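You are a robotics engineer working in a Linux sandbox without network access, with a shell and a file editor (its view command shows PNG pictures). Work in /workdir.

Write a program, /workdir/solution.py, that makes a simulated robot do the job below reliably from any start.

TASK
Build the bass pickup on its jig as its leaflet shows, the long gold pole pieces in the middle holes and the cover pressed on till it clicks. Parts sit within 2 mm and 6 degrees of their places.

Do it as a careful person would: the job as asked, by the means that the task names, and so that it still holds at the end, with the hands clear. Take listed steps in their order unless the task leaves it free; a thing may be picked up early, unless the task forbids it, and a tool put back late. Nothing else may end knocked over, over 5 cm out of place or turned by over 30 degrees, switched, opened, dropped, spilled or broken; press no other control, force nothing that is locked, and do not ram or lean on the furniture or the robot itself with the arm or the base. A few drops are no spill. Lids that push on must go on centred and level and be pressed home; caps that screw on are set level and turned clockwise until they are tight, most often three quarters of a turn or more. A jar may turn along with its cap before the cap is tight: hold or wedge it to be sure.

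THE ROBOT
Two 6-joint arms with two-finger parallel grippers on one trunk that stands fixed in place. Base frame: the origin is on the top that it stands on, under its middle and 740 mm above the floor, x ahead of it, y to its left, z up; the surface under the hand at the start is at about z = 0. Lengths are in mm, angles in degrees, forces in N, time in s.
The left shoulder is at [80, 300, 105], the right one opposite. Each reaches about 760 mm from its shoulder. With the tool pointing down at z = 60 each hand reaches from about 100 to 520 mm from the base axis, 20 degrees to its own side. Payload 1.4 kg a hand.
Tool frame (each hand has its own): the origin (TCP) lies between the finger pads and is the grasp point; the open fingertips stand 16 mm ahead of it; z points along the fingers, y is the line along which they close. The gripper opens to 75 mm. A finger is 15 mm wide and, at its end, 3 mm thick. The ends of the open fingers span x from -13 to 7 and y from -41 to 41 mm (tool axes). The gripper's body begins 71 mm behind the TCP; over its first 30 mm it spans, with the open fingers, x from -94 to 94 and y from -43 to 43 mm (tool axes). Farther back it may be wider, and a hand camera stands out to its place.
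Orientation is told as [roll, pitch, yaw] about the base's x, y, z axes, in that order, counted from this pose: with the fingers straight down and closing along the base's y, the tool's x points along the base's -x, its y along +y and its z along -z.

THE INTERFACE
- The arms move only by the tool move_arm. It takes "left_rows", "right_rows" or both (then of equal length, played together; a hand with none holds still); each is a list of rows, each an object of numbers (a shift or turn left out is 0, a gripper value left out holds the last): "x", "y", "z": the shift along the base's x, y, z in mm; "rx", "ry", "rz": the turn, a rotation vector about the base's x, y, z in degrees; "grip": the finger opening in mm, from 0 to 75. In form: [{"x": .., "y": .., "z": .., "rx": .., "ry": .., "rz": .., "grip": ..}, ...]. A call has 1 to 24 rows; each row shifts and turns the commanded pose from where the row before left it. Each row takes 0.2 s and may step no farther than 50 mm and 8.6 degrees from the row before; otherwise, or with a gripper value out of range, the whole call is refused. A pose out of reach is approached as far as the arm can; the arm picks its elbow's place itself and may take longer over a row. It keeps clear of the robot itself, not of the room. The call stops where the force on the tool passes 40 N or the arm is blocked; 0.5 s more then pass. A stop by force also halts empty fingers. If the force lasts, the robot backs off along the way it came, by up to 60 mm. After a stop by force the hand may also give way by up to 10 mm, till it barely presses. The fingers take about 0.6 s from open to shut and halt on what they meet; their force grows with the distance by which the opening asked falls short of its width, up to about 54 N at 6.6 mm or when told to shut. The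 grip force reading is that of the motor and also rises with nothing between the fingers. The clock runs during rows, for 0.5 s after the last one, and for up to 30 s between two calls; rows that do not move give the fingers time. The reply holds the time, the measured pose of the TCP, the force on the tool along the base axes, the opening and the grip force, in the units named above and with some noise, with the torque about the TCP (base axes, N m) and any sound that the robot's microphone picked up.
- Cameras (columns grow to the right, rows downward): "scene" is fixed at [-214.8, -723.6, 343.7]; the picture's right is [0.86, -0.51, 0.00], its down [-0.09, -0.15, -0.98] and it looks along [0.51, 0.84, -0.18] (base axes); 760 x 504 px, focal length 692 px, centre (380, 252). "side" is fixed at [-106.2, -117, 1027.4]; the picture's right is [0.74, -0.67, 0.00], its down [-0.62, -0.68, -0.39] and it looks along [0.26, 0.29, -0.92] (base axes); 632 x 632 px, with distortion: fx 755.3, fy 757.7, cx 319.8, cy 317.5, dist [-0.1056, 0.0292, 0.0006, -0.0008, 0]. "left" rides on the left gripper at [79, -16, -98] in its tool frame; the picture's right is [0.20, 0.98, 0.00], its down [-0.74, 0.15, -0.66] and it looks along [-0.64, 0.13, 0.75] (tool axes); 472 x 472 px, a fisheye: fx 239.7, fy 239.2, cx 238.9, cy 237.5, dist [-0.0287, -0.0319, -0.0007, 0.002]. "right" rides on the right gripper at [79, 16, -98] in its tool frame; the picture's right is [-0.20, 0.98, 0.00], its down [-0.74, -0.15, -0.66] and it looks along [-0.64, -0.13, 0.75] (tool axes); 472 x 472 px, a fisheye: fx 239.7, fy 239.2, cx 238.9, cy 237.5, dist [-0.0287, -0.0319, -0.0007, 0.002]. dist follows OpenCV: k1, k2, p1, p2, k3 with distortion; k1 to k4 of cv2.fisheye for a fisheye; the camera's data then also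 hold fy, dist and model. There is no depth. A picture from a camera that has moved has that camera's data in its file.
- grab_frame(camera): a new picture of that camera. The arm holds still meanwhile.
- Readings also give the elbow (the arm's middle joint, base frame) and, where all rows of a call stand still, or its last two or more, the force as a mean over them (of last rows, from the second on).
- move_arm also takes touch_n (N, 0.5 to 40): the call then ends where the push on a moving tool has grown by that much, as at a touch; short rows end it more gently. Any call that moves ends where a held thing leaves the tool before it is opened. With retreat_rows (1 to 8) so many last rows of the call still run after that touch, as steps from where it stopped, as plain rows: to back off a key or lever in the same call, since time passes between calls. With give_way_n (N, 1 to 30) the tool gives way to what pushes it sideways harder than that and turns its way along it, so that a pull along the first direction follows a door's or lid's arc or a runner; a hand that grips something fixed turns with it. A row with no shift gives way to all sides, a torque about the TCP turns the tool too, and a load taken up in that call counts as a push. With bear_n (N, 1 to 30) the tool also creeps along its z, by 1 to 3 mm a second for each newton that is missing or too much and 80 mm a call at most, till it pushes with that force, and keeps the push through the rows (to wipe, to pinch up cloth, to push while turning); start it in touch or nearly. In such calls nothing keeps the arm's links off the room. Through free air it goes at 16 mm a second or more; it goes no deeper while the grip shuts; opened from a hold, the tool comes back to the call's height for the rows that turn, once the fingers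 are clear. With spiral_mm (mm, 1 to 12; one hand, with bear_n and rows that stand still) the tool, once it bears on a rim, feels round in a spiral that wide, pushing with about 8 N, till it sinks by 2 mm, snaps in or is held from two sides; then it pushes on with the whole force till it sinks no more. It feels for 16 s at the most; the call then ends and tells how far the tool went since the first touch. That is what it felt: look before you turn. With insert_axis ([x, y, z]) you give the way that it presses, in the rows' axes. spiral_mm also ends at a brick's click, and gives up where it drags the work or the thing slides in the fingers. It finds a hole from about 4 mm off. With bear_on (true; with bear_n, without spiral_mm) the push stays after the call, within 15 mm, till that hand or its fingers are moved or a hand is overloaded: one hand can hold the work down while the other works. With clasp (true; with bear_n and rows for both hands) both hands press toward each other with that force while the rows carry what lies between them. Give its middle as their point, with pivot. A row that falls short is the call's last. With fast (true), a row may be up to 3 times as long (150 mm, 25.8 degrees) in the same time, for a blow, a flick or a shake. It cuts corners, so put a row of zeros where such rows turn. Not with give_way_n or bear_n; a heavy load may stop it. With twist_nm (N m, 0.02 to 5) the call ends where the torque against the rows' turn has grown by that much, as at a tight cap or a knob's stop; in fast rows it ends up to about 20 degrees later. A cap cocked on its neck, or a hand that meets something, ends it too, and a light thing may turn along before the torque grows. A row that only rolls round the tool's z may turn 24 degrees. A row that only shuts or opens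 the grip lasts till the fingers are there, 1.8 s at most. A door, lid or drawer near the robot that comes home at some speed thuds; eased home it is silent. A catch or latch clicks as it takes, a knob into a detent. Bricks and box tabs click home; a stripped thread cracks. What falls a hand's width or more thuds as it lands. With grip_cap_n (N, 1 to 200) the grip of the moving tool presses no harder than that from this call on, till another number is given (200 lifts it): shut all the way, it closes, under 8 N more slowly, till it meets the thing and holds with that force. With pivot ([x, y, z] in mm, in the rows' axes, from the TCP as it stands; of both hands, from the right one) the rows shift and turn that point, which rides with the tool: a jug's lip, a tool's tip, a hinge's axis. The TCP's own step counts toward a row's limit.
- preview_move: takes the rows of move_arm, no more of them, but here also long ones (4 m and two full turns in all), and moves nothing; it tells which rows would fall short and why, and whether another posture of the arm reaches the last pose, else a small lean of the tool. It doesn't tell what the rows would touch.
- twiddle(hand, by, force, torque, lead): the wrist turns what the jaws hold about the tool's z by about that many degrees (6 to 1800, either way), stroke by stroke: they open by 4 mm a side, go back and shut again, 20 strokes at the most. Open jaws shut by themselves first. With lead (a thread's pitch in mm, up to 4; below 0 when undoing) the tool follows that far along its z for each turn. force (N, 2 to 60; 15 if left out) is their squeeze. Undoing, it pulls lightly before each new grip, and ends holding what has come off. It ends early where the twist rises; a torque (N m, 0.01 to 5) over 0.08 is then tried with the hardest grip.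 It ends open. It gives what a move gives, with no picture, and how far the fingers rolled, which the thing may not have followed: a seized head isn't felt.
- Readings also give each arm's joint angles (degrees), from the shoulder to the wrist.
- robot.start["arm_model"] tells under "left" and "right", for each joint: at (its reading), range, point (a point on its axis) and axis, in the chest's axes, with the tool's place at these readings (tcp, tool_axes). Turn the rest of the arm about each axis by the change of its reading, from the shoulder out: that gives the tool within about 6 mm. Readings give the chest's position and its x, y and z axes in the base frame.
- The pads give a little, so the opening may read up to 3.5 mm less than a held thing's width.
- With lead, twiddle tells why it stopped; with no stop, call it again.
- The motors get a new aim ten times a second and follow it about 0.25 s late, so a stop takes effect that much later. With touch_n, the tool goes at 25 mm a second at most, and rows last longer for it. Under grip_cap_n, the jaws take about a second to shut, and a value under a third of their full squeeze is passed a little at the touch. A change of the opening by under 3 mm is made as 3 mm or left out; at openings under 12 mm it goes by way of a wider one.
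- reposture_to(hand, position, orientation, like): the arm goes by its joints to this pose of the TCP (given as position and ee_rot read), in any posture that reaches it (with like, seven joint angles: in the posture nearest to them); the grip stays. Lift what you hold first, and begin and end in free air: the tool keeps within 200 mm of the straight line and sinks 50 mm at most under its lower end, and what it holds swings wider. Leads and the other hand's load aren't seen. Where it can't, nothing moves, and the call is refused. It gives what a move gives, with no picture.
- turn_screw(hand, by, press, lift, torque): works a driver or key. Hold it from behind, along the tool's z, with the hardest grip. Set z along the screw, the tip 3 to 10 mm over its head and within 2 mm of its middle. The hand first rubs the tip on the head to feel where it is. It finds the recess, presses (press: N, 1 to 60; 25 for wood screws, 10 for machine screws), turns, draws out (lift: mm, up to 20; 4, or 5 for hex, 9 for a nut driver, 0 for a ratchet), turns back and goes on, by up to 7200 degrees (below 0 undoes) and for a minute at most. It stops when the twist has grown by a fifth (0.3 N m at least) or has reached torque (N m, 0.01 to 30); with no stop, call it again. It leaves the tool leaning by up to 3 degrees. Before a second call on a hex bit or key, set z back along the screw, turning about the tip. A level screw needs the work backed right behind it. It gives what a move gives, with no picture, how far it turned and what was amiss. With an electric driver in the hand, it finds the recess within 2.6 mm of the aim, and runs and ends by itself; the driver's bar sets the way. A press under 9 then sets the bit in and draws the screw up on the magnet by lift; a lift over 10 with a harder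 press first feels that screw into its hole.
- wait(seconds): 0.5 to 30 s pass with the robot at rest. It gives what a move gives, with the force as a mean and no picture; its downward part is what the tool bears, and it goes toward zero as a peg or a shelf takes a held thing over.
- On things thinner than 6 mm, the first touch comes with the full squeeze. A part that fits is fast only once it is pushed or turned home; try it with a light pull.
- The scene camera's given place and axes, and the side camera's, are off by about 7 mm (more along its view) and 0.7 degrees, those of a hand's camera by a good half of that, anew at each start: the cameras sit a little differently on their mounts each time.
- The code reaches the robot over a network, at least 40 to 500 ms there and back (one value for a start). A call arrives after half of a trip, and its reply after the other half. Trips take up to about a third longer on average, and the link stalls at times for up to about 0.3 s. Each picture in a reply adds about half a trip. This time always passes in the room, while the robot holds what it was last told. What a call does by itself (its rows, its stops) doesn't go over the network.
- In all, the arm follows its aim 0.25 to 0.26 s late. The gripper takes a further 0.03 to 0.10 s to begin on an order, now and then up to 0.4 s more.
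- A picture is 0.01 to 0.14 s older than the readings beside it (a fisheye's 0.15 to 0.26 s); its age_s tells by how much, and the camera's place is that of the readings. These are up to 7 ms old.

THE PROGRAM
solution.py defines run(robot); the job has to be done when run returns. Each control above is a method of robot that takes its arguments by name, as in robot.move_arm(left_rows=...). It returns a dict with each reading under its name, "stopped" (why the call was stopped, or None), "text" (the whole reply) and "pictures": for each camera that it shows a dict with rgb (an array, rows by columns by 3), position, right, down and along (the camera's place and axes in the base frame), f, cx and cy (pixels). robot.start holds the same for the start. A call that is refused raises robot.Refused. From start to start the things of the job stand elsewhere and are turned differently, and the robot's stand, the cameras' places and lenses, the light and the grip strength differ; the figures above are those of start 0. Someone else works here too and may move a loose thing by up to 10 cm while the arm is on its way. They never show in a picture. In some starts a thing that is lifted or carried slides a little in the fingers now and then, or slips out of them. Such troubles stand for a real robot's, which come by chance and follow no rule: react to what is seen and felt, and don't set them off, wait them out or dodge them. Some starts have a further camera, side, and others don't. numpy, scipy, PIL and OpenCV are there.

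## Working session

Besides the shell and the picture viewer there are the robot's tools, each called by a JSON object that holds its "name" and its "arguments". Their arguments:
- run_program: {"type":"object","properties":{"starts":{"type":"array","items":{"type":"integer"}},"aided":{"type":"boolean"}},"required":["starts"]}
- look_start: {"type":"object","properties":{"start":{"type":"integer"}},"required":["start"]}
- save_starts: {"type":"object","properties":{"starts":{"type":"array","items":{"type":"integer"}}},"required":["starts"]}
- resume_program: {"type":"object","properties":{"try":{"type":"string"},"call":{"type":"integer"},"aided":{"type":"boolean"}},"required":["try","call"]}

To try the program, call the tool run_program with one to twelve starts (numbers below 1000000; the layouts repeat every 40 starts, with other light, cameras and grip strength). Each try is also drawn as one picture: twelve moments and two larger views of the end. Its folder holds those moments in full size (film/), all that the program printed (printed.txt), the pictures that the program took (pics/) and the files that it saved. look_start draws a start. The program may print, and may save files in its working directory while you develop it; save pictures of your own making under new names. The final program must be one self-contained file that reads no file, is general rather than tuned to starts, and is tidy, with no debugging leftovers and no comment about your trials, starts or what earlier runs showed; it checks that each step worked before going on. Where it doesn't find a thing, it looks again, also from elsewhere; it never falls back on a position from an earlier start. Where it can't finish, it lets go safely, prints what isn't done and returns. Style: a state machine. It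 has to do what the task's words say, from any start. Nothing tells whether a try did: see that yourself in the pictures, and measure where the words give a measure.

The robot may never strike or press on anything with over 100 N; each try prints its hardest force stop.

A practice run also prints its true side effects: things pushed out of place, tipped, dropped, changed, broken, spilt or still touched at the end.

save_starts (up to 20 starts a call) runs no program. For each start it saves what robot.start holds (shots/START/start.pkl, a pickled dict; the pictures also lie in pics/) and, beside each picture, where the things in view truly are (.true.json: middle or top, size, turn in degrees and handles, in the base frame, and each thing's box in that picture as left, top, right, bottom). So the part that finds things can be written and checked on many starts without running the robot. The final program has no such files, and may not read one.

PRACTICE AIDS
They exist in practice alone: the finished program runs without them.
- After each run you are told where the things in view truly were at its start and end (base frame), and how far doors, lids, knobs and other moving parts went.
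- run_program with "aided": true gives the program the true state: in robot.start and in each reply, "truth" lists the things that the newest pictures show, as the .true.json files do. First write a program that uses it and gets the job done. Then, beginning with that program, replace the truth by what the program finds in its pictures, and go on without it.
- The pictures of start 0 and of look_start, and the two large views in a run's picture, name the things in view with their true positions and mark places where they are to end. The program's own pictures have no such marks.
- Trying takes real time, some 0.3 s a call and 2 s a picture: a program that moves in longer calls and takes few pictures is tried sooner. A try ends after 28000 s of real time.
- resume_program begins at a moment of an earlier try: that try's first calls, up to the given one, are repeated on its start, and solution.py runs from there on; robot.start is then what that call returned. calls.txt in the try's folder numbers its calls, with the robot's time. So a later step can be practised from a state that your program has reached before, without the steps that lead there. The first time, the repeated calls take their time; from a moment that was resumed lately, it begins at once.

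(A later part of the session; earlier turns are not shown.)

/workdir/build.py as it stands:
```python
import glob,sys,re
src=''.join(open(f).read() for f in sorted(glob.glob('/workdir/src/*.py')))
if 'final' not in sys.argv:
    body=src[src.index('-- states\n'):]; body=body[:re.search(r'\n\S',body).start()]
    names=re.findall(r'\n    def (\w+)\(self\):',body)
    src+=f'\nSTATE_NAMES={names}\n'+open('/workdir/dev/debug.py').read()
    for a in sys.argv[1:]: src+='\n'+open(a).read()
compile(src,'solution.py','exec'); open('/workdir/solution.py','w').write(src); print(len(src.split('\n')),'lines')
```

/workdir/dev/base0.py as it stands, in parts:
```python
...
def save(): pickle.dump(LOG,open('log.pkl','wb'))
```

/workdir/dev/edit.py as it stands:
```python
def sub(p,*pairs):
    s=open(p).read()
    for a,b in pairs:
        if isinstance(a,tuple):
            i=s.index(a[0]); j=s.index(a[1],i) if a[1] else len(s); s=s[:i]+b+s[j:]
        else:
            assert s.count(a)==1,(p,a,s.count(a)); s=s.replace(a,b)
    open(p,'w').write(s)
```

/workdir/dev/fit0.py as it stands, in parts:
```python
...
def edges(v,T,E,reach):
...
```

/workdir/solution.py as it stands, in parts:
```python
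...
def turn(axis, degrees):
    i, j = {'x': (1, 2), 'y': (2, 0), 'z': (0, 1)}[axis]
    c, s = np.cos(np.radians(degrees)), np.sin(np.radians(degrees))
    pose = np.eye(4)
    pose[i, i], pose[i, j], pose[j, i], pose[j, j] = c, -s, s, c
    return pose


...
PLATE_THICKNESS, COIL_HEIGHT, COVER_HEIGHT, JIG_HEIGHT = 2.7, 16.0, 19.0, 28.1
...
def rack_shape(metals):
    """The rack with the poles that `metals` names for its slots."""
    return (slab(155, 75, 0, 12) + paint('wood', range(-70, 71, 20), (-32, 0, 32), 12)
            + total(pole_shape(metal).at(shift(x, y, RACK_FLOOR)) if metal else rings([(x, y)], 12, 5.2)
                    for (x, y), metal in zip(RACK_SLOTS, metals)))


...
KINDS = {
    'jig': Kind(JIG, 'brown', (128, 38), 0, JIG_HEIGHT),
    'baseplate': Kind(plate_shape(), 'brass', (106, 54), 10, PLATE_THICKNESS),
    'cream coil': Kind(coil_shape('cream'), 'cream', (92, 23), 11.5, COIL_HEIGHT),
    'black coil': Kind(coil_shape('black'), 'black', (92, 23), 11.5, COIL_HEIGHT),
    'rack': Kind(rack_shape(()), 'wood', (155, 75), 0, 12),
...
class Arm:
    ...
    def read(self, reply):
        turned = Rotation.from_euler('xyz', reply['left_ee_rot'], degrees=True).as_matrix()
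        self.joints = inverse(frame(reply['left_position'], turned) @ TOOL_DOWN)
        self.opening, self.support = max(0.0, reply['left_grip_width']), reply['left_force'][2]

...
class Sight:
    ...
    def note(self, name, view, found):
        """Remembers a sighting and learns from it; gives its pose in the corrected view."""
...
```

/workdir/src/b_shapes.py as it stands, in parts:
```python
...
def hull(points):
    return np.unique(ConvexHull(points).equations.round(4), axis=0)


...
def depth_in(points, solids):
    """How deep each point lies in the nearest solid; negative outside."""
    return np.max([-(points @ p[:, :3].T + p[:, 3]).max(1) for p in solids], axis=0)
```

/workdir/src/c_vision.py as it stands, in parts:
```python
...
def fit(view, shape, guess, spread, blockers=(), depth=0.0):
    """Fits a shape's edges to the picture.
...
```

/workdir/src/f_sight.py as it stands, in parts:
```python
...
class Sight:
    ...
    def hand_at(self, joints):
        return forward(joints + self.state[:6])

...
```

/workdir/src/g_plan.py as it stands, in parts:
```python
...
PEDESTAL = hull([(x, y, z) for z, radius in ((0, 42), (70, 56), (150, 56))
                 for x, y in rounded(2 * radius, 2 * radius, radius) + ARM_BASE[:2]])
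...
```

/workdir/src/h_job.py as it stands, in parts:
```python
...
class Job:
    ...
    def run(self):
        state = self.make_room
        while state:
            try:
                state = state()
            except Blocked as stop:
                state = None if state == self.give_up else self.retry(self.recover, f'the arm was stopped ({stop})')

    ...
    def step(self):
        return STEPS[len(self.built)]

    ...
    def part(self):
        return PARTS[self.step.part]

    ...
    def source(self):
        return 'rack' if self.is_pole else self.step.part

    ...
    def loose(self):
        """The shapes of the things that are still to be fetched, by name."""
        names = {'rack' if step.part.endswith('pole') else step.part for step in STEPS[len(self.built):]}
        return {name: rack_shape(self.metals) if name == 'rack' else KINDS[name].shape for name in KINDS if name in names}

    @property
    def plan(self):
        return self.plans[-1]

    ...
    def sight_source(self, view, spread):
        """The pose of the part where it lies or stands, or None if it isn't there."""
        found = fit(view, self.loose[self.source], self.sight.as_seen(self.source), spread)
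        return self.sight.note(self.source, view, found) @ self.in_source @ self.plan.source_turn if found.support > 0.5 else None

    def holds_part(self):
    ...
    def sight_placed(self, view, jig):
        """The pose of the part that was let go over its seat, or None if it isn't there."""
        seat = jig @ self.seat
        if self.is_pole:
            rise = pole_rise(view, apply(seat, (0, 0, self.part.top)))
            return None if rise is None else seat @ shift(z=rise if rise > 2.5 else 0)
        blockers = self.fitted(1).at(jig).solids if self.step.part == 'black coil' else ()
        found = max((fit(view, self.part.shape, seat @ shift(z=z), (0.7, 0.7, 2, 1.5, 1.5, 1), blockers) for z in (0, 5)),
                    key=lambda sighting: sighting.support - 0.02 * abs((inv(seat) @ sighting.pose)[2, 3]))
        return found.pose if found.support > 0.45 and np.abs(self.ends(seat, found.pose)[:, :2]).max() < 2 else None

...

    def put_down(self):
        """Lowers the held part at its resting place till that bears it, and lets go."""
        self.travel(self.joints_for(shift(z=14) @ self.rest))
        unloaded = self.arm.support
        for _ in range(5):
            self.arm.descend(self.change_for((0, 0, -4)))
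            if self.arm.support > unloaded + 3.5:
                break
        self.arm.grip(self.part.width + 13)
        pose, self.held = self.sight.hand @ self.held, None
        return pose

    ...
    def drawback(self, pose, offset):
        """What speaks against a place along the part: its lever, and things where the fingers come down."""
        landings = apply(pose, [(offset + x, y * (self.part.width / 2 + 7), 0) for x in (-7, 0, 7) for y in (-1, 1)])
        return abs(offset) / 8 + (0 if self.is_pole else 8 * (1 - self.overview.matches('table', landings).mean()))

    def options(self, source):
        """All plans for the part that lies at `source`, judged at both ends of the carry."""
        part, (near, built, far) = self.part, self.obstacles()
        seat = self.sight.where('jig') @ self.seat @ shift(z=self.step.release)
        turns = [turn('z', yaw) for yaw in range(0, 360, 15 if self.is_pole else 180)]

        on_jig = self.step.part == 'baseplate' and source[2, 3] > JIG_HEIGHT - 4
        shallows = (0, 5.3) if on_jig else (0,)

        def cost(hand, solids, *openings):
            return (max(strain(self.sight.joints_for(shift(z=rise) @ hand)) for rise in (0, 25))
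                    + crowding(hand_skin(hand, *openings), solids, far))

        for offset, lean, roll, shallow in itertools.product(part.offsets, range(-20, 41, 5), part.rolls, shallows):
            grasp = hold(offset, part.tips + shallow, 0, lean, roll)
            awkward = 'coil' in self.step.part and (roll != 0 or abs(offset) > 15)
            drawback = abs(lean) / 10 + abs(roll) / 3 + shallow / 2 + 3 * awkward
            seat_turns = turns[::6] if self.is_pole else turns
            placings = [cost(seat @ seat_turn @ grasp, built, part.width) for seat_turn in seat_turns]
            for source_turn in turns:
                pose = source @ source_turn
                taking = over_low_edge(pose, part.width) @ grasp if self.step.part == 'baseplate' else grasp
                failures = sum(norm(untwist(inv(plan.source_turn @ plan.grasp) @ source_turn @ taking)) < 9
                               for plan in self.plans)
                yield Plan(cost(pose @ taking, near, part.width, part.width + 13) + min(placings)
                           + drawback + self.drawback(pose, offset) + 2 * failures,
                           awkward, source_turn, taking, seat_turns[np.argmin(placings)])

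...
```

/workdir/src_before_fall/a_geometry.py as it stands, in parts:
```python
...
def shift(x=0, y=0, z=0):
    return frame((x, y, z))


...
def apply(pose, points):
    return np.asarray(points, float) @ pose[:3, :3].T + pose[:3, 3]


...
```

View /workdir/runs/040_start517/pics/000_left.png

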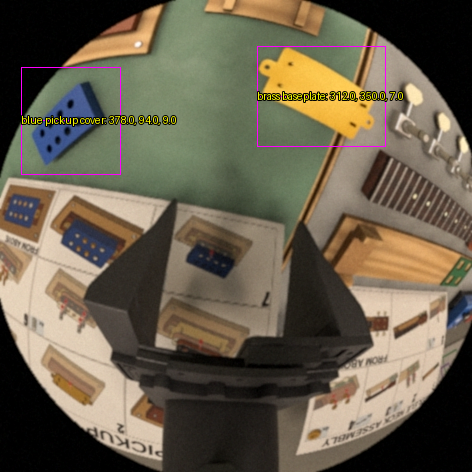

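View /workdir/runs/040_start517/pics/000_side.png

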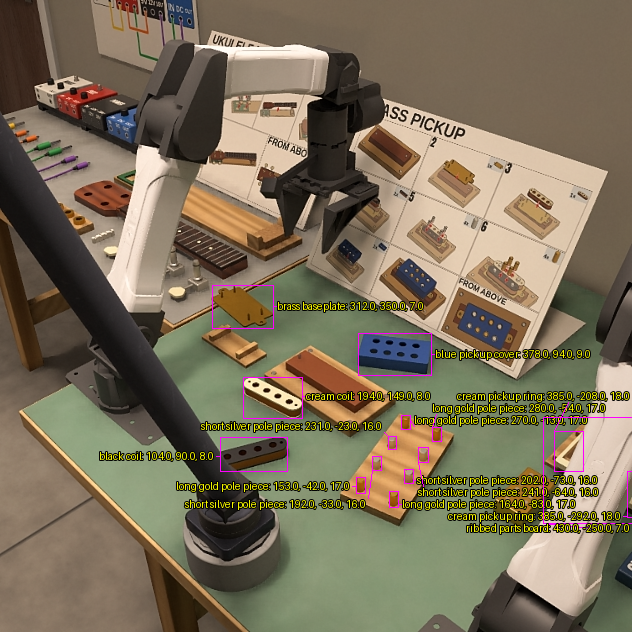

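```bash
cd /workdir && python - <<'E'
exec(open('dev/edit.py').read())
sub('src/h_job.py',
("            except Blocked as stop:","            except (Blocked, self.robot.Refused) as stop:"),
("""        turns = [turn('z', yaw) for yaw in range(0, 360, 15 if self.is_pole else 180)]

        on_jig = self.step.part == 'baseplate' and source[2, 3] > JIG_HEIGHT - 4
        shallows = (0, 5.3) if on_jig else (0,)
""","""        turns = [turn('z', yaw) for yaw in range(0, 360, 15 if self.is_pole else 180)]
        is_plate = self.step.part == 'baseplate'
        shallows = (0, 5.3) if is_plate and source[2, 3] > JIG_HEIGHT - 4 else (0,)
"""),
("            drawback = abs(lean) / 10 + abs(roll) / 3 + shallow / 2 + 3 * awkward\n","            oddness = abs(lean) / 10 + abs(roll) / 3 + shallow / 2 + 3 * awkward\n"),
("@ grasp if self.step.part == 'baseplate' else grasp","@ grasp if is_plate else grasp"),
("+ drawback + self.drawback(pose, offset)","+ oddness + self.drawback(pose, offset)"),
('''        """All plans for the part that lies at `source`, judged at both ends of the carry."""''',
 '''        """All plans for the part that lies at `source`, judged at both ends of the carry.

        A plate that lies on the jig may also be taken by a shallow grasp, over the jig's block.
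        """'''),
("""        return {name: rack_shape(self.metals) if name == 'rack' else KINDS[name].shape for name in KINDS if name in names}
""","""        return {name: rack_shape(self.metals) if name == 'rack' else kind.shape
                for name, kind in KINDS.items() if name in names}
"""),
("""        return self.sight.note(self.source, view, found) @ self.in_source @ self.plan.source_turn if found.support > 0.5 else None
""","""        if found.support < 0.5:
            return None
        return self.sight.note(self.source, view, found) @ self.in_source @ self.plan.source_turn
"""))
E
python build.py final; awk 'length>120{print FILENAME":"FNR": "length": "$0}' src/*.py; python -m pyflakes solution.py 2>&1 | head; python - <<'E'
import re
s=open('/workdir/solution.py').read()
names=set(re.findall(r'def (\w+)',s))|set(re.findall(r'^([A-Z_]{3,})\b',s,re.M))|set(re.findall(r'self\.(\w+)',s))
for n in sorted(names):
    if len(re.findall(r'\b'+n+r'\b',s))<2: print('unused?',n)
E
```

```text
1473 lines
src/g_plan.py:65: 121:     return hull([(max(x + 15, 380) + back + 0.57 * z, y, z) for back in (0, 300) for y in (-100, 800) for z in (0, 270)])
src/h_job.py:163: 122:         found = max((fit(view, self.part.shape, seat @ shift(z=z), (0.7, 0.7, 2, 1.5, 1.5, 1), blockers) for z in (0, 5)),
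src/h_job.py:191: 121:         return self.held is None or depth_in(apply(self.sight.hand_at(joints) @ self.held, self.part.shape.edges[:, :3]),
python3.13: No module named pyflakes
unused? __add__
```

```bash
cd /workdir && python - <<'E'
exec(open('dev/edit.py').read())
sub('src/g_plan.py',
("""    return hull([(max(x + 15, 380) + back + 0.57 * z, y, z) for back in (0, 300) for y in (-100, 800) for z in (0, 270)])
""","""    foot = max(x + 15, 380)
    return hull([(foot + back + 0.57 * z, y, z) for back in (0, 300) for y in (-100, 800) for z in (0, 270)])
"""))
sub('src/h_job.py',
(("        found = max((fit(view, self.part.shape, seat @ shift(z=z)","        return found.pose if found.support > 0.45"),
"""        fits = [fit(view, self.part.shape, seat @ shift(z=z), (0.7, 0.7, 2, 1.5, 1.5, 1), blockers) for z in (0, 5)]
        found = max(fits, key=lambda sighting: sighting.support - 0.02 * abs((inv(seat) @ sighting.pose)[2, 3]))
"""),
(("        return self.held is None or depth_in(apply(","    def put_down"),
"""        if self.held is None:
            return True
        load = apply(self.sight.hand_at(joints) @ self.held, self.part.shape.edges[:, :3])
        return depth_in(load, [PEDESTAL]).max() < -22

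"""))
E
python build.py final; awk 'length>120{print FILENAME":"FNR": "length}' src/*.py; ls runs/039_start222 runs/039_start222/film
```

```text
1476 lines
runs/039_start222:
calls.txt
film
film.png
log.pkl
log.txt
pics
printed.txt
solution.py

runs/039_start222/film:
00_0s.png
01_24s.png
02_50s.png
03_65s.png
04_85s.png
05_103s.png
06_126s.png
07_155s.png
08_184s.png
09_206s.png
10_249s.png
11_284s.png
```

{"name": "run_program", "arguments": {"starts": [501,502,503,504,505,506,507,508,509,510,511,512]}}

```text
start 501: the program ran to its end; ended at 714 s after 376 calls; force stops 0; side effects: none; picture: runs/041_start501/film.png
truly, at the start (base frame, mm): brass baseplate middle [370.0, 349.0, 22.0], turned -55.0 degrees; black coil middle [123.0, 117.0, 8.0], turned 6.0 degrees; cream coil middle [377.0, 363.0, 8.0], turned 149.0 degrees; short silver pole piece middle [220.0, -33.0, 16.0], turned -103.0 degrees; long gold pole piece middle [308.0, -11.0, 17.0], turned -103.0 degrees; long gold pole piece middle [191.0, 17.0, 17.0], turned -103.0 degrees; short silver pole piece middle [259.0, -43.0, 16.0], turned -103.0 degrees; short silver pole piece middle [269.0, -2.0, 16.0], turned -103.0 degrees; long gold pole piece middle [182.0, -24.0, 17.0], turned -103.0 degrees; long gold pole piece middle [298.0, -52.0, 17.0], turned -103.0 degrees; short silver pole piece middle [230.0, 8.0, 16.0], turned -103.0 degrees; blue pickup cover middle [402.0, 105.0, 9.0], turned -125.0 degrees; cream pickup ring middle [385.0, -242.0, 18.0], turned -90.0 degrees; ribbed parts board middle [430.0, -200.0, 7.0], turned -90.0 degrees; white pickguard middle [481.0, -198.0, 16.0], turned -90.0 degrees; preamp battery middle [275.0, -275.0, 9.0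], turned 0.0 degrees
truly, at the end (base frame, mm): brass baseplate middle [260.0, 160.0, 35.0], turned -90.0 degrees; black coil middle [248.0, 160.0, 39.0], turned -90.0 degrees; cream coil middle [271.0, 160.0, 39.0], turned 90.0 degrees; short silver pole piece middle [248.0, 131.0, 40.0], turned -43.0 degrees; long gold pole piece middle [271.0, 170.0, 42.0], turned -59.0 degrees; long gold pole piece middle [248.0, 169.0, 42.0], turned -44.0 degrees; short silver pole piece middle [271.0, 132.0, 40.0], turned -44.0 degrees; short silver pole piece middle [271.0, 189.0, 40.0], turned -44.0 degrees; long gold pole piece middle [248.0, 150.0, 42.0], turned -30.0 degrees; long gold pole piece middle [271.0, 151.0, 42.0], turned -44.0 degrees; short silver pole piece middle [247.0, 189.0, 40.0], turned -45.0 degrees; blue pickup cover middle [260.0, 160.0, 40.0], turned 90.0 degrees; cream pickup ring middle [385.0, -242.0, 18.0], turned -90.0 degrees; preamp battery middle [275.0, -275.0, 9.0], turned 0.0 degrees; baseplate rest middle [235.0, 328.0, 8.0], turned -90.0 degrees; pole piece holder middle [244.0, -18.0, 6.0], turned -103.0 degrees

start 502: the program ran to its end; ended at 527 s after 322 calls; force stops 0; side effects: none; picture: runs/041_start502/film.png
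truly, at the start (base frame, mm): brass baseplate middle [364.0, 394.0, 20.0], turned -22.0 degrees; black coil middle [72.0, 523.0, 8.0], turned -100.0 degrees; cream coil middle [425.0, 578.0, 8.0], turned 38.0 degrees; short silver pole piece middle [182.0, 227.0, 16.0], turned -110.0 degrees; long gold pole piece middle [272.0, 240.0, 17.0], turned -110.0 degrees; long gold pole piece middle [159.0, 280.0, 17.0], turned -110.0 degrees; short silver pole piece middle [220.0, 214.0, 16.0], turned -110.0 degrees; short silver pole piece middle [234.0, 253.0, 16.0], turned -110.0 degrees; long gold pole piece middle [145.0, 241.0, 17.0], turned -110.0 degrees; long gold pole piece middle [258.0, 200.0, 17.0], turned -110.0 degrees; short silver pole piece middle [197.0, 267.0, 16.0], turned -110.0 degrees; blue pickup cover middle [374.0, 457.0, 9.0], turned -105.0 degrees; cream pickup ring middle [385.0, 92.0, 18.0], turned -90.0 degrees; pole piece holder middle [208.0, 240.0, 6.0], turned -110.0 degrees; guitar body leaflet middle [643.0, -275.0, 183.0], turned -90.0 degrees; bass pickup leaflet middle [594.0, 443.0, 133.0], turned -93.0 degrees
truly, at the end (base frame, mm): brass baseplate middle [260.0, 410.0, 35.0], turned 90.0 degrees; black coil middle [248.0, 411.0, 39.0], turned -90.0 degrees; cream coil middle [272.0, 410.0, 39.0], turned 90.0 degrees; short silver pole piece middle [272.0, 439.0, 40.0], turned -121.0 degrees; long gold pole piece middle [248.0, 401.0, 42.0], turned -89.0 degrees; long gold pole piece middle [272.0, 401.0, 42.0], turned -151.0 degrees; short silver pole piece middle [248.0, 439.0, 40.0], turned -90.0 degrees; short silver pole piece middle [248.0, 382.0, 40.0], turned -90.0 degrees; long gold pole piece middle [272.0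, 420.0, 42.0], turned -136.0 degrees; long gold pole piece middle [248.0, 420.0, 42.0], turned -91.0 degrees; short silver pole piece middle [272.0, 382.0, 40.0], turned -135.0 degrees; blue pickup cover middle [260.0, 410.0, 40.0], turned -90.0 degrees; baseplate rest middle [235.0, 578.0, 8.0], turned -90.0 degrees; pole piece holder middle [214.0, 238.0, 6.0], turned -110.0 degrees; guitar bridge middle [280.0, -540.0, 8.0], turned -90.0 degrees; guitar body leaflet middle [643.0, -275.0, 183.0], turned -90.0 degrees

start 503: the program ran to its end; ended at 686 s after 358 calls; force stops 0; side effects: none; picture: runs/041_start503/film.png
truly, at the start (base frame, mm): brass baseplate middle [188.0, 501.0, 19.0], turned -113.0 degrees; black coil middle [148.0, 424.0, 8.0], turned -11.0 degrees; cream coil middle [323.0, 506.0, 8.0], turned 58.0 degrees; short silver pole piece middle [189.0, 136.0, 16.0], turned -113.0 degrees; long gold pole piece middle [279.0, 143.0, 17.0], turned -113.0 degrees; long gold pole piece middle [169.0, 191.0, 17.0], turned -113.0 degrees; short silver pole piece middle [226.0, 120.0, 16.0], turned -113.0 degrees; short silver pole piece middle [242.0, 159.0, 16.0], turned -113.0 degrees; long gold pole piece middle [152.0, 152.0, 17.0], turned -113.0 degrees; long gold pole piece middle [262.0, 104.0, 17.0], turned -113.0 degrees; short silver pole piece middle [206.0, 175.0, 16.0], turned -113.0 degrees; blue pickup cover middle [369.0, 301.0, 9.0], turned -71.0 degrees; bass pickup leaflet middle [593.0, 345.0, 133.0], turned -90.0 degrees; cream pickup ring middle [385.0, -92.0, 18.0], turned -90.0 degrees; preamp battery middle [275.0, -125.0, 9.0], turned 0.0 degrees; guitar body leaflet middle [643.0,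 -375.0, 183.0], turned -90.0 degrees
truly, at the end (base frame, mm): brass baseplate middle [260.0, 310.0, 35.0], turned -90.0 degrees; black coil middle [248.0, 310.0, 39.0], turned 90.0 degrees; cream coil middle [271.0, 310.0, 39.0], turned 90.0 degrees; short silver pole piece middle [247.0, 282.0, 40.0], turned -60.0 degrees; long gold pole piece middle [272.0, 319.0, 42.0], turned -76.0 degrees; long gold pole piece middle [248.0, 320.0, 42.0], turned -105.0 degrees; short silver pole piece middle [272.0, 281.0, 40.0], turned -60.0 degrees; short silver pole piece middle [272.0, 338.0, 40.0], turned -76.0 degrees; long gold pole piece middle [248.0, 300.0, 42.0], turned -60.0 degrees; long gold pole piece middle [272.0, 300.0, 42.0], turned -77.0 degrees; short silver pole piece middle [248.0, 339.0, 40.0], turned -79.0 degrees; blue pickup cover middle [260.0, 310.0, 40.0], turned 90.0 degrees; pole piece holder middle [216.0, 147.0, 6.0], turned -114.0 degrees; baseplate rest middle [225.0, 495.0, 8.0], turned -80.0 degrees; guitar body leaflet middle [643.0, -375.0, 183.0], turned -90.0 degrees; preamp battery middle [275.0, -125.0, 9.0], turned 0.0 degrees

start 504: the program ran to its end; ended at 615 s after 345 calls; force stops 0; side effects: none; picture: runs/041_start504/film.png
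truly, at the start (base frame, mm): brass baseplate middle [158.0, 132.0, 15.0], turned 111.0 degrees; black coil middle [371.0, 332.0, 8.0], turned -129.0 degrees; cream coil middle [150.0, 206.0, 8.0], turned -154.0 degrees; short silver pole piece middle [349.0, -66.0, 16.0], turned -115.0 degrees; long gold pole piece middle [439.0, -62.0, 17.0], turned -115.0 degrees; long gold pole piece middle [331.0, -10.0, 17.0], turned -115.0 degrees; short silver pole piece middle [385.0, -83.0, 16.0], turned -115.0 degrees; short silver pole piece middle [403.0, -45.0, 16.0], turned -115.0 degrees; long gold pole piece middle [313.0, -48.0, 17.0], turned -115.0 degrees; long gold pole piece middle [421.0, -100.0, 17.0], turned -115.0 degrees; short silver pole piece middle [367.0, -28.0, 16.0], turned -115.0 degrees; blue pickup cover middle [386.0, 97.0, 9.0], turned -100.0 degrees; cream pickup ring middle [385.0, -292.0, 18.0], turned -90.0 degrees; ribbed parts board middle [430.0, -250.0, 7.0], turned -90.0 degrees; cream pickup ring middle [385.0, -208.0, 18.0], turned -90.0 degrees; white pickguard middle [481.0, -248.0, 16.0], turned -90.0 degrees
truly, at the end (base frame, mm): brass baseplate middle [260.0, 110.0, 35.0], turned 90.0 degrees; black coil middle [248.0, 110.0, 39.0], turned 90.0 degrees; cream coil middle [272.0, 110.0, 39.0], turned 90.0 degrees; short silver pole piece middle [248.0, 81.0, 40.0], turned -149.0 degrees; long gold pole piece middle [272.0, 119.0, 42.0], turned -58.0 degrees; long gold pole piece middle [248.0, 119.0, 42.0], turned -150.0 degrees; short silver pole piece middle [272.0, 82.0, 40.0], turned -146.0 degrees; short silver pole piece middle [272.0, 138.0, 40.0], turned -58.0 degrees; long gold pole piece middle [248.0,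 100.0, 42.0], turned -150.0 degrees; long gold pole piece middle [272.0, 100.0, 42.0], turned -149.0 degrees; short silver pole piece middle [248.0, 138.0, 40.0], turned -145.0 degrees; blue pickup cover middle [260.0, 110.0, 40.0], turned -90.0 degrees; cream pickup ring middle [385.0, -292.0, 18.0], turned -90.0 degrees; preamp battery middle [275.0, -325.0, 9.0], turned 0.0 degrees; black pickup middle [275.0, -260.0, 10.0], turned -90.0 degrees; ribbed parts board middle [430.0, -250.0, 7.0], turned -90.0 degrees

start 505: the program ran to its end; ended at 652 s after 344 calls; force stops 0; side effects: none; picture: runs/041_start505/film.png
truly, at the start (base frame, mm): brass baseplate middle [347.0, 344.0, 7.0], turned 127.0 degrees; black coil middle [117.0, 32.0, 8.0], turned 161.0 degrees; cream coil middle [144.0, 187.0, 8.0], turned 14.0 degrees; short silver pole piece middle [352.0, -59.0, 16.0], turned -96.0 degrees; long gold pole piece middle [436.0, -25.0, 17.0], turned -96.0 degrees; long gold pole piece middle [316.0, -13.0, 17.0], turned -96.0 degrees; short silver pole piece middle [392.0, -63.0, 16.0], turned -96.0 degrees; short silver pole piece middle [396.0, -21.0, 16.0], turned -96.0 degrees; long gold pole piece middle [312.0, -55.0, 17.0], turned -96.0 degrees; long gold pole piece middle [431.0, -67.0, 17.0], turned -96.0 degrees; short silver pole piece middle [356.0, -17.0, 16.0], turned -96.0 degrees; blue pickup cover middle [399.0, 121.0, 9.0], turned -8.0 degrees; cream pickup ring middle [385.0, -292.0, 18.0], turned -90.0 degrees; ribbed parts board middle [430.0, -250.0, 7.0], turned -90.0 degrees; cream pickup ring middle [385.0, -208.0, 18.0], turned -90.0 degrees; white pickguard middle [481.0, -248.0, 16.0],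 turned -90.0 degrees
truly, at the end (base frame, mm): brass baseplate middle [260.0, 110.0, 35.0], turned 90.0 degrees; black coil middle [248.0, 110.0, 39.0], turned 90.0 degrees; cream coil middle [272.0, 110.0, 39.0], turned -90.0 degrees; short silver pole piece middle [247.0, 81.0, 40.0], turned -135.0 degrees; long gold pole piece middle [272.0, 119.0, 42.0], turned -56.0 degrees; long gold pole piece middle [247.0, 119.0, 42.0], turned -135.0 degrees; short silver pole piece middle [272.0, 81.0, 40.0], turned -135.0 degrees; short silver pole piece middle [272.0, 138.0, 40.0], turned -46.0 degrees; long gold pole piece middle [248.0, 101.0, 42.0], turned -135.0 degrees; long gold pole piece middle [272.0, 100.0, 42.0], turned -135.0 degrees; short silver pole piece middle [247.0, 139.0, 40.0], turned -45.0 degrees; blue pickup cover middle [260.0, 110.0, 40.0], turned -90.0 degrees; cream pickup ring middle [385.0, -292.0, 18.0], turned -90.0 degrees; preamp battery middle [275.0, -325.0, 9.0], turned 0.0 degrees; black pickup middle [275.0, -260.0, 10.0], turned -90.0 degrees; ribbed parts board middle [430.0, -250.0, 7.0], turned -90.0 degrees

start 506: the program ran to its end; ended at 697 s after 371 calls; force stops 0; side effects: none; picture: runs/041_start506/film.png
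truly, at the start (base frame, mm): brass baseplate middle [349.0, 340.0, 7.0], turned -3.0 degrees; black coil middle [444.0, 224.0, 8.0], turned -91.0 degrees; cream coil middle [332.0, 272.0, 8.0], turned -66.0 degrees; short silver pole piece middle [274.0, -47.0, 16.0], turned -82.0 degrees; long gold pole piece middle [347.0, 6.0, 17.0], turned -82.0 degrees; long gold pole piece middle [228.0, -11.0, 17.0], turned -82.0 degrees; short silver pole piece middle [314.0, -41.0, 16.0], turned -82.0 degrees; short silver pole piece middle [307.0, 0.0, 16.0], turned -82.0 degrees; long gold pole piece middle [234.0, -53.0, 17.0], turned -82.0 degrees; long gold pole piece middle [353.0, -35.0, 17.0], turned -82.0 degrees; short silver pole piece middle [268.0, -6.0, 16.0], turned -82.0 degrees; blue pickup cover middle [400.0, 89.0, 9.0], turned -90.0 degrees; cream pickup ring middle [385.0, -292.0, 18.0], turned -90.0 degrees; ribbed parts board middle [430.0, -250.0, 7.0], turned -90.0 degrees; cream pickup ring middle [385.0, -208.0, 18.0], turned -90.0 degrees; white pickguard middle [481.0, -248.0, 16.0], turned -90.0 degrees
truly, at the end (base frame, mm): brass baseplate middle [260.0, 110.0, 35.0], turned -90.0 degrees; black coil middle [248.0, 110.0, 39.0], turned -90.0 degrees; cream coil middle [272.0, 109.0, 39.0], turned -90.0 degrees; short silver pole piece middle [272.0, 138.0, 40.0], turned -30.0 degrees; long gold pole piece middle [248.0, 100.0, 42.0], turned -14.0 degrees; long gold pole piece middle [272.0, 100.0, 42.0], turned -30.0 degrees; short silver pole piece middle [248.0, 138.0, 40.0], turned -30.0 degrees; short silver pole piece middle [248.0, 81.0, 40.0], turned -120.0 degrees; long gold pole piece middle [272.0, 119.0, 42.0], turned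 -14.0 degrees; long gold pole piece middle [248.0, 119.0, 42.0], turned -13.0 degrees; short silver pole piece middle [272.0, 81.0, 40.0], turned -34.0 degrees; blue pickup cover middle [260.0, 110.0, 40.0], turned -90.0 degrees; cream pickup ring middle [385.0, -292.0, 18.0], turned -90.0 degrees; preamp battery middle [275.0, -325.0, 9.0], turned 0.0 degrees; black pickup middle [275.0, -260.0, 10.0], turned -90.0 degrees; ribbed parts board middle [430.0, -250.0, 7.0], turned -90.0 degrees

start 507: the program ran to its end; ended at 566 s after 327 calls; force stops 0; side effects: none; picture: runs/041_start507/film.png
truly, at the start (base frame, mm): brass baseplate middle [387.0, 293.0, 7.0], turned -80.0 degrees; black coil middle [304.0, 299.0, 8.0], turned -98.0 degrees; cream coil middle [120.0, 133.0, 8.0], turned -57.0 degrees; short silver pole piece middle [226.0, -103.0, 16.0], turned -76.0 degrees; long gold pole piece middle [293.0, -42.0, 17.0], turned -76.0 degrees; long gold pole piece middle [177.0, -72.0, 17.0], turned -76.0 degrees; short silver pole piece middle [264.0, -93.0, 16.0], turned -76.0 degrees; short silver pole piece middle [254.0, -52.0, 16.0], turned -76.0 degrees; long gold pole piece middle [187.0, -113.0, 17.0], turned -76.0 degrees; long gold pole piece middle [303.0, -83.0, 17.0], turned -76.0 degrees; short silver pole piece middle [215.0, -62.0, 16.0], turned -76.0 degrees; blue pickup cover middle [383.0, 66.0, 9.0], turned 180.0 degrees; cream pickup ring middle [385.0, -292.0, 18.0], turned -90.0 degrees; ribbed parts board middle [430.0, -250.0, 7.0], turned -90.0 degrees; cream pickup ring middle [385.0, -208.0, 18.0], turned -90.0 degrees; white pickguard middle [481.0, -248.0, 16.0], turned -90.0 degrees
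truly, at the end (base frame, mm): brass baseplate middle [260.0, 111.0, 35.0], turned 90.0 degrees; black coil middle [248.0, 111.0, 39.0], turned 90.0 degrees; cream coil middle [272.0, 111.0, 39.0], turned -90.0 degrees; short silver pole piece middle [272.0, 139.0, 40.0], turned -15.0 degrees; long gold pole piece middle [247.0, 101.0, 42.0], turned -105.0 degrees; long gold pole piece middle [272.0, 101.0, 42.0], turned 0.0 degrees; short silver pole piece middle [248.0, 139.0, 40.0], turned -14.0 degrees; short silver pole piece middle [248.0, 82.0, 40.0], turned -104.0 degrees; long gold pole piece middle [272.0, 120.0, 42.0], turned 0.0 degrees; long gold pole piece middle [247.0, 120.0, 42.0], turned -14.0 degrees; short silver pole piece middle [272.0, 82.0, 40.0], turned -104.0 degrees; blue pickup cover middle [260.0, 110.0, 40.0], turned 90.0 degrees; cream pickup ring middle [385.0, -292.0, 18.0], turned -90.0 degrees; preamp battery middle [275.0, -325.0, 9.0], turned 0.0 degrees; black pickup middle [275.0, -260.0, 10.0], turned -90.0 degrees; ribbed parts board middle [430.0, -250.0, 7.0], turned -90.0 degrees

start 508: the program ran to its end; ended at 625 s after 326 calls; force stops 0; side effects: none; picture: runs/041_start508/film.png
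truly, at the start (base frame, mm): brass baseplate middle [313.0, 186.0, 18.0], turned -89.0 degrees; black coil middle [113.0, 115.0, 8.0], turned 55.0 degrees; cream coil middle [389.0, 247.0, 8.0], turned -119.0 degrees; short silver pole piece middle [207.0, -95.0, 16.0], turned -101.0 degrees; long gold pole piece middle [294.0, -69.0, 17.0], turned -101.0 degrees; long gold pole piece middle [176.0, -46.0, 17.0], turned -101.0 degrees; short silver pole piece middle [246.0, -103.0, 16.0], turned -101.0 degrees; short silver pole piece middle [254.0, -61.0, 16.0], turned -101.0 degrees; long gold pole piece middle [168.0, -87.0, 17.0], turned -101.0 degrees; long gold pole piece middle [285.0, -110.0, 17.0], turned -101.0 degrees; short silver pole piece middle [215.0, -54.0, 16.0], turned -101.0 degrees; blue pickup cover middle [404.0, 103.0, 9.0], turned -85.0 degrees; cream pickup ring middle [385.0, -292.0, 18.0], turned -90.0 degrees; ribbed parts board middle [430.0, -250.0, 7.0], turned -90.0 degrees; cream pickup ring middle [385.0, -208.0, 18.0], turned -90.0 degrees; white pickguard middle [481.0, -248.0, 16.0], turned -90.0 degrees
truly, at the end (base frame, mm): brass baseplate middle [260.0, 110.0, 35.0], turned -90.0 degrees; black coil middle [249.0, 110.0, 39.0], turned 90.0 degrees; cream coil middle [272.0, 110.0, 39.0], turned -90.0 degrees; short silver pole piece middle [249.0, 82.0, 40.0], turned -122.0 degrees; long gold pole piece middle [273.0, 120.0, 42.0], turned -45.0 degrees; long gold pole piece middle [249.0, 119.0, 42.0], turned -30.0 degrees; short silver pole piece middle [273.0, 82.0, 40.0], turned -121.0 degrees; short silver pole piece middle [273.0, 139.0, 40.0], turned -45.0 degrees; long gold pole piece middle [249.0,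 101.0, 42.0], turned -121.0 degrees; long gold pole piece middle [272.0, 101.0, 42.0], turned -148.0 degrees; short silver pole piece middle [249.0, 139.0, 40.0], turned -33.0 degrees; blue pickup cover middle [260.0, 110.0, 40.0], turned -90.0 degrees; cream pickup ring middle [385.0, -292.0, 18.0], turned -90.0 degrees; preamp battery middle [275.0, -325.0, 9.0], turned 0.0 degrees; black pickup middle [275.0, -260.0, 10.0], turned -90.0 degrees; ribbed parts board middle [430.0, -250.0, 7.0], turned -90.0 degrees

start 509: the program ran to its end; ended at 813 s after 406 calls; force stops 0; side effects: none; picture: runs/041_start509/film.png
truly, at the start (base frame, mm): brass baseplate middle [223.0, 338.0, 7.0], turned 1.0 degrees; black coil middle [278.0, 432.0, 8.0], turned 118.0 degrees; cream coil middle [-61.0, 319.0, 8.0], turned -47.0 degrees; short silver pole piece middle [180.0, 3.0, 16.0], turned -62.0 degrees; long gold pole piece middle [231.0, 78.0, 17.0], turned -62.0 degrees; long gold pole piece middle [125.0, 21.0, 17.0], turned -62.0 degrees; short silver pole piece middle [215.0, 22.0, 16.0], turned -62.0 degrees; short silver pole piece middle [195.0, 59.0, 16.0], turned -62.0 degrees; long gold pole piece middle [145.0, -16.0, 17.0], turned -62.0 degrees; long gold pole piece middle [250.0, 41.0, 17.0], turned -62.0 degrees; short silver pole piece middle [160.0, 40.0, 16.0], turned -62.0 degrees; blue pickup cover middle [274.0, 199.0, 9.0], turned -88.0 degrees; knurled cap nut middle [451.0, -195.0, 8.0], turned -90.0 degrees; white pickguard middle [381.0, -148.0, 16.0], turned -90.0 degrees; cream pickup ring middle [285.0, -192.0, 18.0], turned -90.0 degrees; bass pickup leaflet middle [481.0, 204.0, 133.0], turned -81.0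 degrees
truly, at the end (base frame, mm): brass baseplate middle [160.0, 210.0, 35.0], turned -90.0 degrees; black coil middle [147.0, 211.0, 39.0], turned -90.0 degrees; cream coil middle [171.0, 210.0, 39.0], turned 90.0 degrees; short silver pole piece middle [171.0, 239.0, 40.0], turned -75.0 degrees; long gold pole piece middle [147.0, 201.0, 42.0], turned 0.0 degrees; long gold pole piece middle [172.0, 201.0, 42.0], turned 13.0 degrees; short silver pole piece middle [147.0, 239.0, 40.0], turned 44.0 degrees; short silver pole piece middle [147.0, 182.0, 40.0], turned 1.0 degrees; long gold pole piece middle [171.0, 220.0, 42.0], turned 13.0 degrees; long gold pole piece middle [148.0, 220.0, 42.0], turned 1.0 degrees; short silver pole piece middle [171.0, 182.0, 40.0], turned -78.0 degrees; blue pickup cover middle [160.0, 210.0, 40.0], turned -90.0 degrees; guitar body leaflet middle [543.0, -475.0, 183.0], turned -90.0 degrees; baseplate rest middle [135.0, 378.0, 8.0], turned -90.0 degrees; pole piece holder middle [187.0, 31.0, 6.0], turned -62.0 degrees; cream pickup ring middle [285.0, -192.0, 18.0], turned -90.0 degrees

start 510: the program ran to its end; ended at 648 s after 370 calls; force stops 0; side effects: none; picture: runs/041_start510/film.png
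truly, at the start (base frame, mm): brass baseplate middle [372.0, 304.0, 7.0], turned -167.0 degrees; black coil middle [141.0, 183.0, 8.0], turned 9.0 degrees; cream coil middle [147.0, 291.0, 8.0], turned -102.0 degrees; short silver pole piece middle [176.0, -108.0, 16.0], turned -88.0 degrees; long gold pole piece middle [255.0, -63.0, 17.0], turned -88.0 degrees; long gold pole piece middle [135.0, -68.0, 17.0], turned -88.0 degrees; short silver pole piece middle [216.0, -107.0, 16.0], turned -88.0 degrees; short silver pole piece middle [215.0, -65.0, 16.0], turned -88.0 degrees; long gold pole piece middle [136.0, -109.0, 17.0], turned -88.0 degrees; long gold pole piece middle [256.0, -105.0, 17.0], turned -88.0 degrees; short silver pole piece middle [175.0, -66.0, 16.0], turned -88.0 degrees; blue pickup cover middle [384.0, 16.0, 9.0], turned -67.0 degrees; cream pickup ring middle [385.0, -292.0, 18.0], turned -90.0 degrees; ribbed parts board middle [430.0, -250.0, 7.0], turned -90.0 degrees; cream pickup ring middle [385.0, -208.0, 18.0], turned -90.0 degrees; white pickguard middle [481.0, -248.0, 16.0], turned -90.0 degrees
truly, at the end (base frame, mm): brass baseplate middle [260.0, 110.0, 35.0], turned 90.0 degrees; black coil middle [248.0, 111.0, 39.0], turned -90.0 degrees; cream coil middle [272.0, 111.0, 39.0], turned 90.0 degrees; short silver pole piece middle [273.0, 139.0, 40.0], turned -13.0 degrees; long gold pole piece middle [248.0, 101.0, 42.0], turned -120.0 degrees; long gold pole piece middle [272.0, 101.0, 42.0], turned -15.0 degrees; short silver pole piece middle [248.0, 139.0, 40.0], turned -14.0 degrees; short silver pole piece middle [249.0, 82.0, 40.0], turned -100.0 degrees; long gold pole piece middle [272.0, 120.0, 42.0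], turned -15.0 degrees; long gold pole piece middle [248.0, 120.0, 42.0], turned -121.0 degrees; short silver pole piece middle [273.0, 82.0, 40.0], turned -104.0 degrees; blue pickup cover middle [260.0, 110.0, 40.0], turned -90.0 degrees; cream pickup ring middle [385.0, -292.0, 18.0], turned -90.0 degrees; preamp battery middle [275.0, -325.0, 9.0], turned 0.0 degrees; black pickup middle [275.0, -260.0, 10.0], turned -90.0 degrees; ribbed parts board middle [430.0, -250.0, 7.0], turned -90.0 degrees

start 511: the program ran to its end; ended at 650 s after 340 calls; force stops 0; side effects: none; picture: runs/041_start511/film.png
truly, at the start (base frame, mm): brass baseplate middle [368.0, 147.0, 17.0], turned 111.0 degrees; black coil middle [154.0, 173.0, 8.0], turned -113.0 degrees; cream coil middle [370.0, 258.0, 8.0], turned 20.0 degrees; short silver pole piece middle [274.0, -98.0, 16.0], turned -109.0 degrees; long gold pole piece middle [363.0, -84.0, 17.0], turned -109.0 degrees; long gold pole piece middle [250.0, -45.0, 17.0], turned -109.0 degrees; short silver pole piece middle [312.0, -111.0, 16.0], turned -109.0 degrees; short silver pole piece middle [326.0, -71.0, 16.0], turned -109.0 degrees; long gold pole piece middle [236.0, -85.0, 17.0], turned -109.0 degrees; long gold pole piece middle [350.0, -123.0, 17.0], turned -109.0 degrees; short silver pole piece middle [288.0, -58.0, 16.0], turned -109.0 degrees; blue pickup cover middle [401.0, 51.0, 9.0], turned -85.0 degrees; cream pickup ring middle [385.0, -292.0, 18.0], turned -90.0 degrees; ribbed parts board middle [430.0, -250.0, 7.0], turned -90.0 degrees; cream pickup ring middle [385.0, -208.0, 18.0], turned -90.0 degrees; white pickguard middle [481.0, -248.0, 16.0],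 turned -90.0 degrees
truly, at the end (base frame, mm): brass baseplate middle [260.0, 110.0, 35.0], turned 90.0 degrees; black coil middle [248.0, 111.0, 39.0], turned -90.0 degrees; cream coil middle [273.0, 111.0, 39.0], turned -90.0 degrees; short silver pole piece middle [248.0, 82.0, 40.0], turned -135.0 degrees; long gold pole piece middle [272.0, 120.0, 42.0], turned -56.0 degrees; long gold pole piece middle [248.0, 120.0, 42.0], turned -45.0 degrees; short silver pole piece middle [273.0, 82.0, 40.0], turned -140.0 degrees; short silver pole piece middle [273.0, 139.0, 40.0], turned -58.0 degrees; long gold pole piece middle [248.0, 101.0, 42.0], turned -135.0 degrees; long gold pole piece middle [273.0, 101.0, 42.0], turned -58.0 degrees; short silver pole piece middle [248.0, 139.0, 40.0], turned -59.0 degrees; blue pickup cover middle [260.0, 110.0, 40.0], turned -90.0 degrees; cream pickup ring middle [385.0, -292.0, 18.0], turned -90.0 degrees; preamp battery middle [275.0, -325.0, 9.0], turned 0.0 degrees; black pickup middle [275.0, -260.0, 10.0], turned -90.0 degrees; ribbed parts board middle [430.0, -250.0, 7.0], turned -90.0 degrees

start 512: the program ran to its end; ended at 645 s after 339 calls; force stops 0; side effects: none; picture: runs/041_start512/film.png
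truly, at the start (base frame, mm): brass baseplate middle [365.0, 67.0, 26.0], turned -154.0 degrees; black coil middle [379.0, 293.0, 8.0], turned 54.0 degrees; cream coil middle [400.0, 169.0, 8.0], turned -1.0 degrees; short silver pole piece middle [256.0, -88.0, 16.0], turned -89.0 degrees; long gold pole piece middle [335.0, -45.0, 17.0], turned -89.0 degrees; long gold pole piece middle [215.0, -47.0, 17.0], turned -89.0 degrees; short silver pole piece middle [296.0, -88.0, 16.0], turned -89.0 degrees; short silver pole piece middle [295.0, -46.0, 16.0], turned -89.0 degrees; long gold pole piece middle [216.0, -89.0, 17.0], turned -89.0 degrees; long gold pole piece middle [336.0, -87.0, 17.0], turned -89.0 degrees; short silver pole piece middle [255.0, -46.0, 16.0], turned -89.0 degrees; blue pickup cover middle [367.0, 49.0, 9.0], turned -78.0 degrees; cream pickup ring middle [385.0, -292.0, 18.0], turned -90.0 degrees; ribbed parts board middle [430.0, -250.0, 7.0], turned -90.0 degrees; cream pickup ring middle [385.0, -208.0, 18.0], turned -90.0 degrees; white pickguard middle [481.0, -248.0, 16.0], turned -90.0 degrees
truly, at the end (base frame, mm): brass baseplate middle [261.0, 110.0, 35.0], turned 90.0 degrees; black coil middle [249.0, 110.0, 39.0], turned -90.0 degrees; cream coil middle [273.0, 110.0, 39.0], turned -90.0 degrees; short silver pole piece middle [248.0, 82.0, 40.0], turned -121.0 degrees; long gold pole piece middle [273.0, 120.0, 42.0], turned -31.0 degrees; long gold pole piece middle [248.0, 120.0, 42.0], turned -104.0 degrees; short silver pole piece middle [273.0, 82.0, 40.0], turned -121.0 degrees; short silver pole piece middle [273.0, 139.0, 40.0], turned -32.0 degrees; long gold pole piece middle [248.0, 101.0, 42.0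], turned -105.0 degrees; long gold pole piece middle [273.0, 101.0, 42.0], turned -122.0 degrees; short silver pole piece middle [248.0, 139.0, 40.0], turned -30.0 degrees; blue pickup cover middle [261.0, 110.0, 40.0], turned -90.0 degrees; cream pickup ring middle [385.0, -292.0, 18.0], turned -90.0 degrees; preamp battery middle [275.0, -325.0, 9.0], turned 0.0 degrees; black pickup middle [275.0, -260.0, 10.0], turned -90.0 degrees; ribbed parts board middle [430.0, -250.0, 7.0], turned -90.0 degrees
```

```bash
cd /workdir && wc -c runs/041_*/printed.txt | tail -13; python -c "
from PIL import Image
im=Image.open('runs/041_start509/film.png'); print(im.size)
s=1500/max(im.size); im.resize((int(im.width*s),int(im.height*s))).save('pics/a.png')"
```

```text
0 runs/041_start501/printed.txt
0 runs/041_start502/printed.txt
0 runs/041_start503/printed.txt
0 runs/041_start504/printed.txt
0 runs/041_start505/printed.txt
0 runs/041_start506/printed.txt
0 runs/041_start507/printed.txt
0 runs/041_start508/printed.txt
0 runs/041_start509/printed.txt
0 runs/041_start510/printed.txt
0 runs/041_start511/printed.txt
0 runs/041_start512/printed.txt
0 total
(1280, 1000)
```

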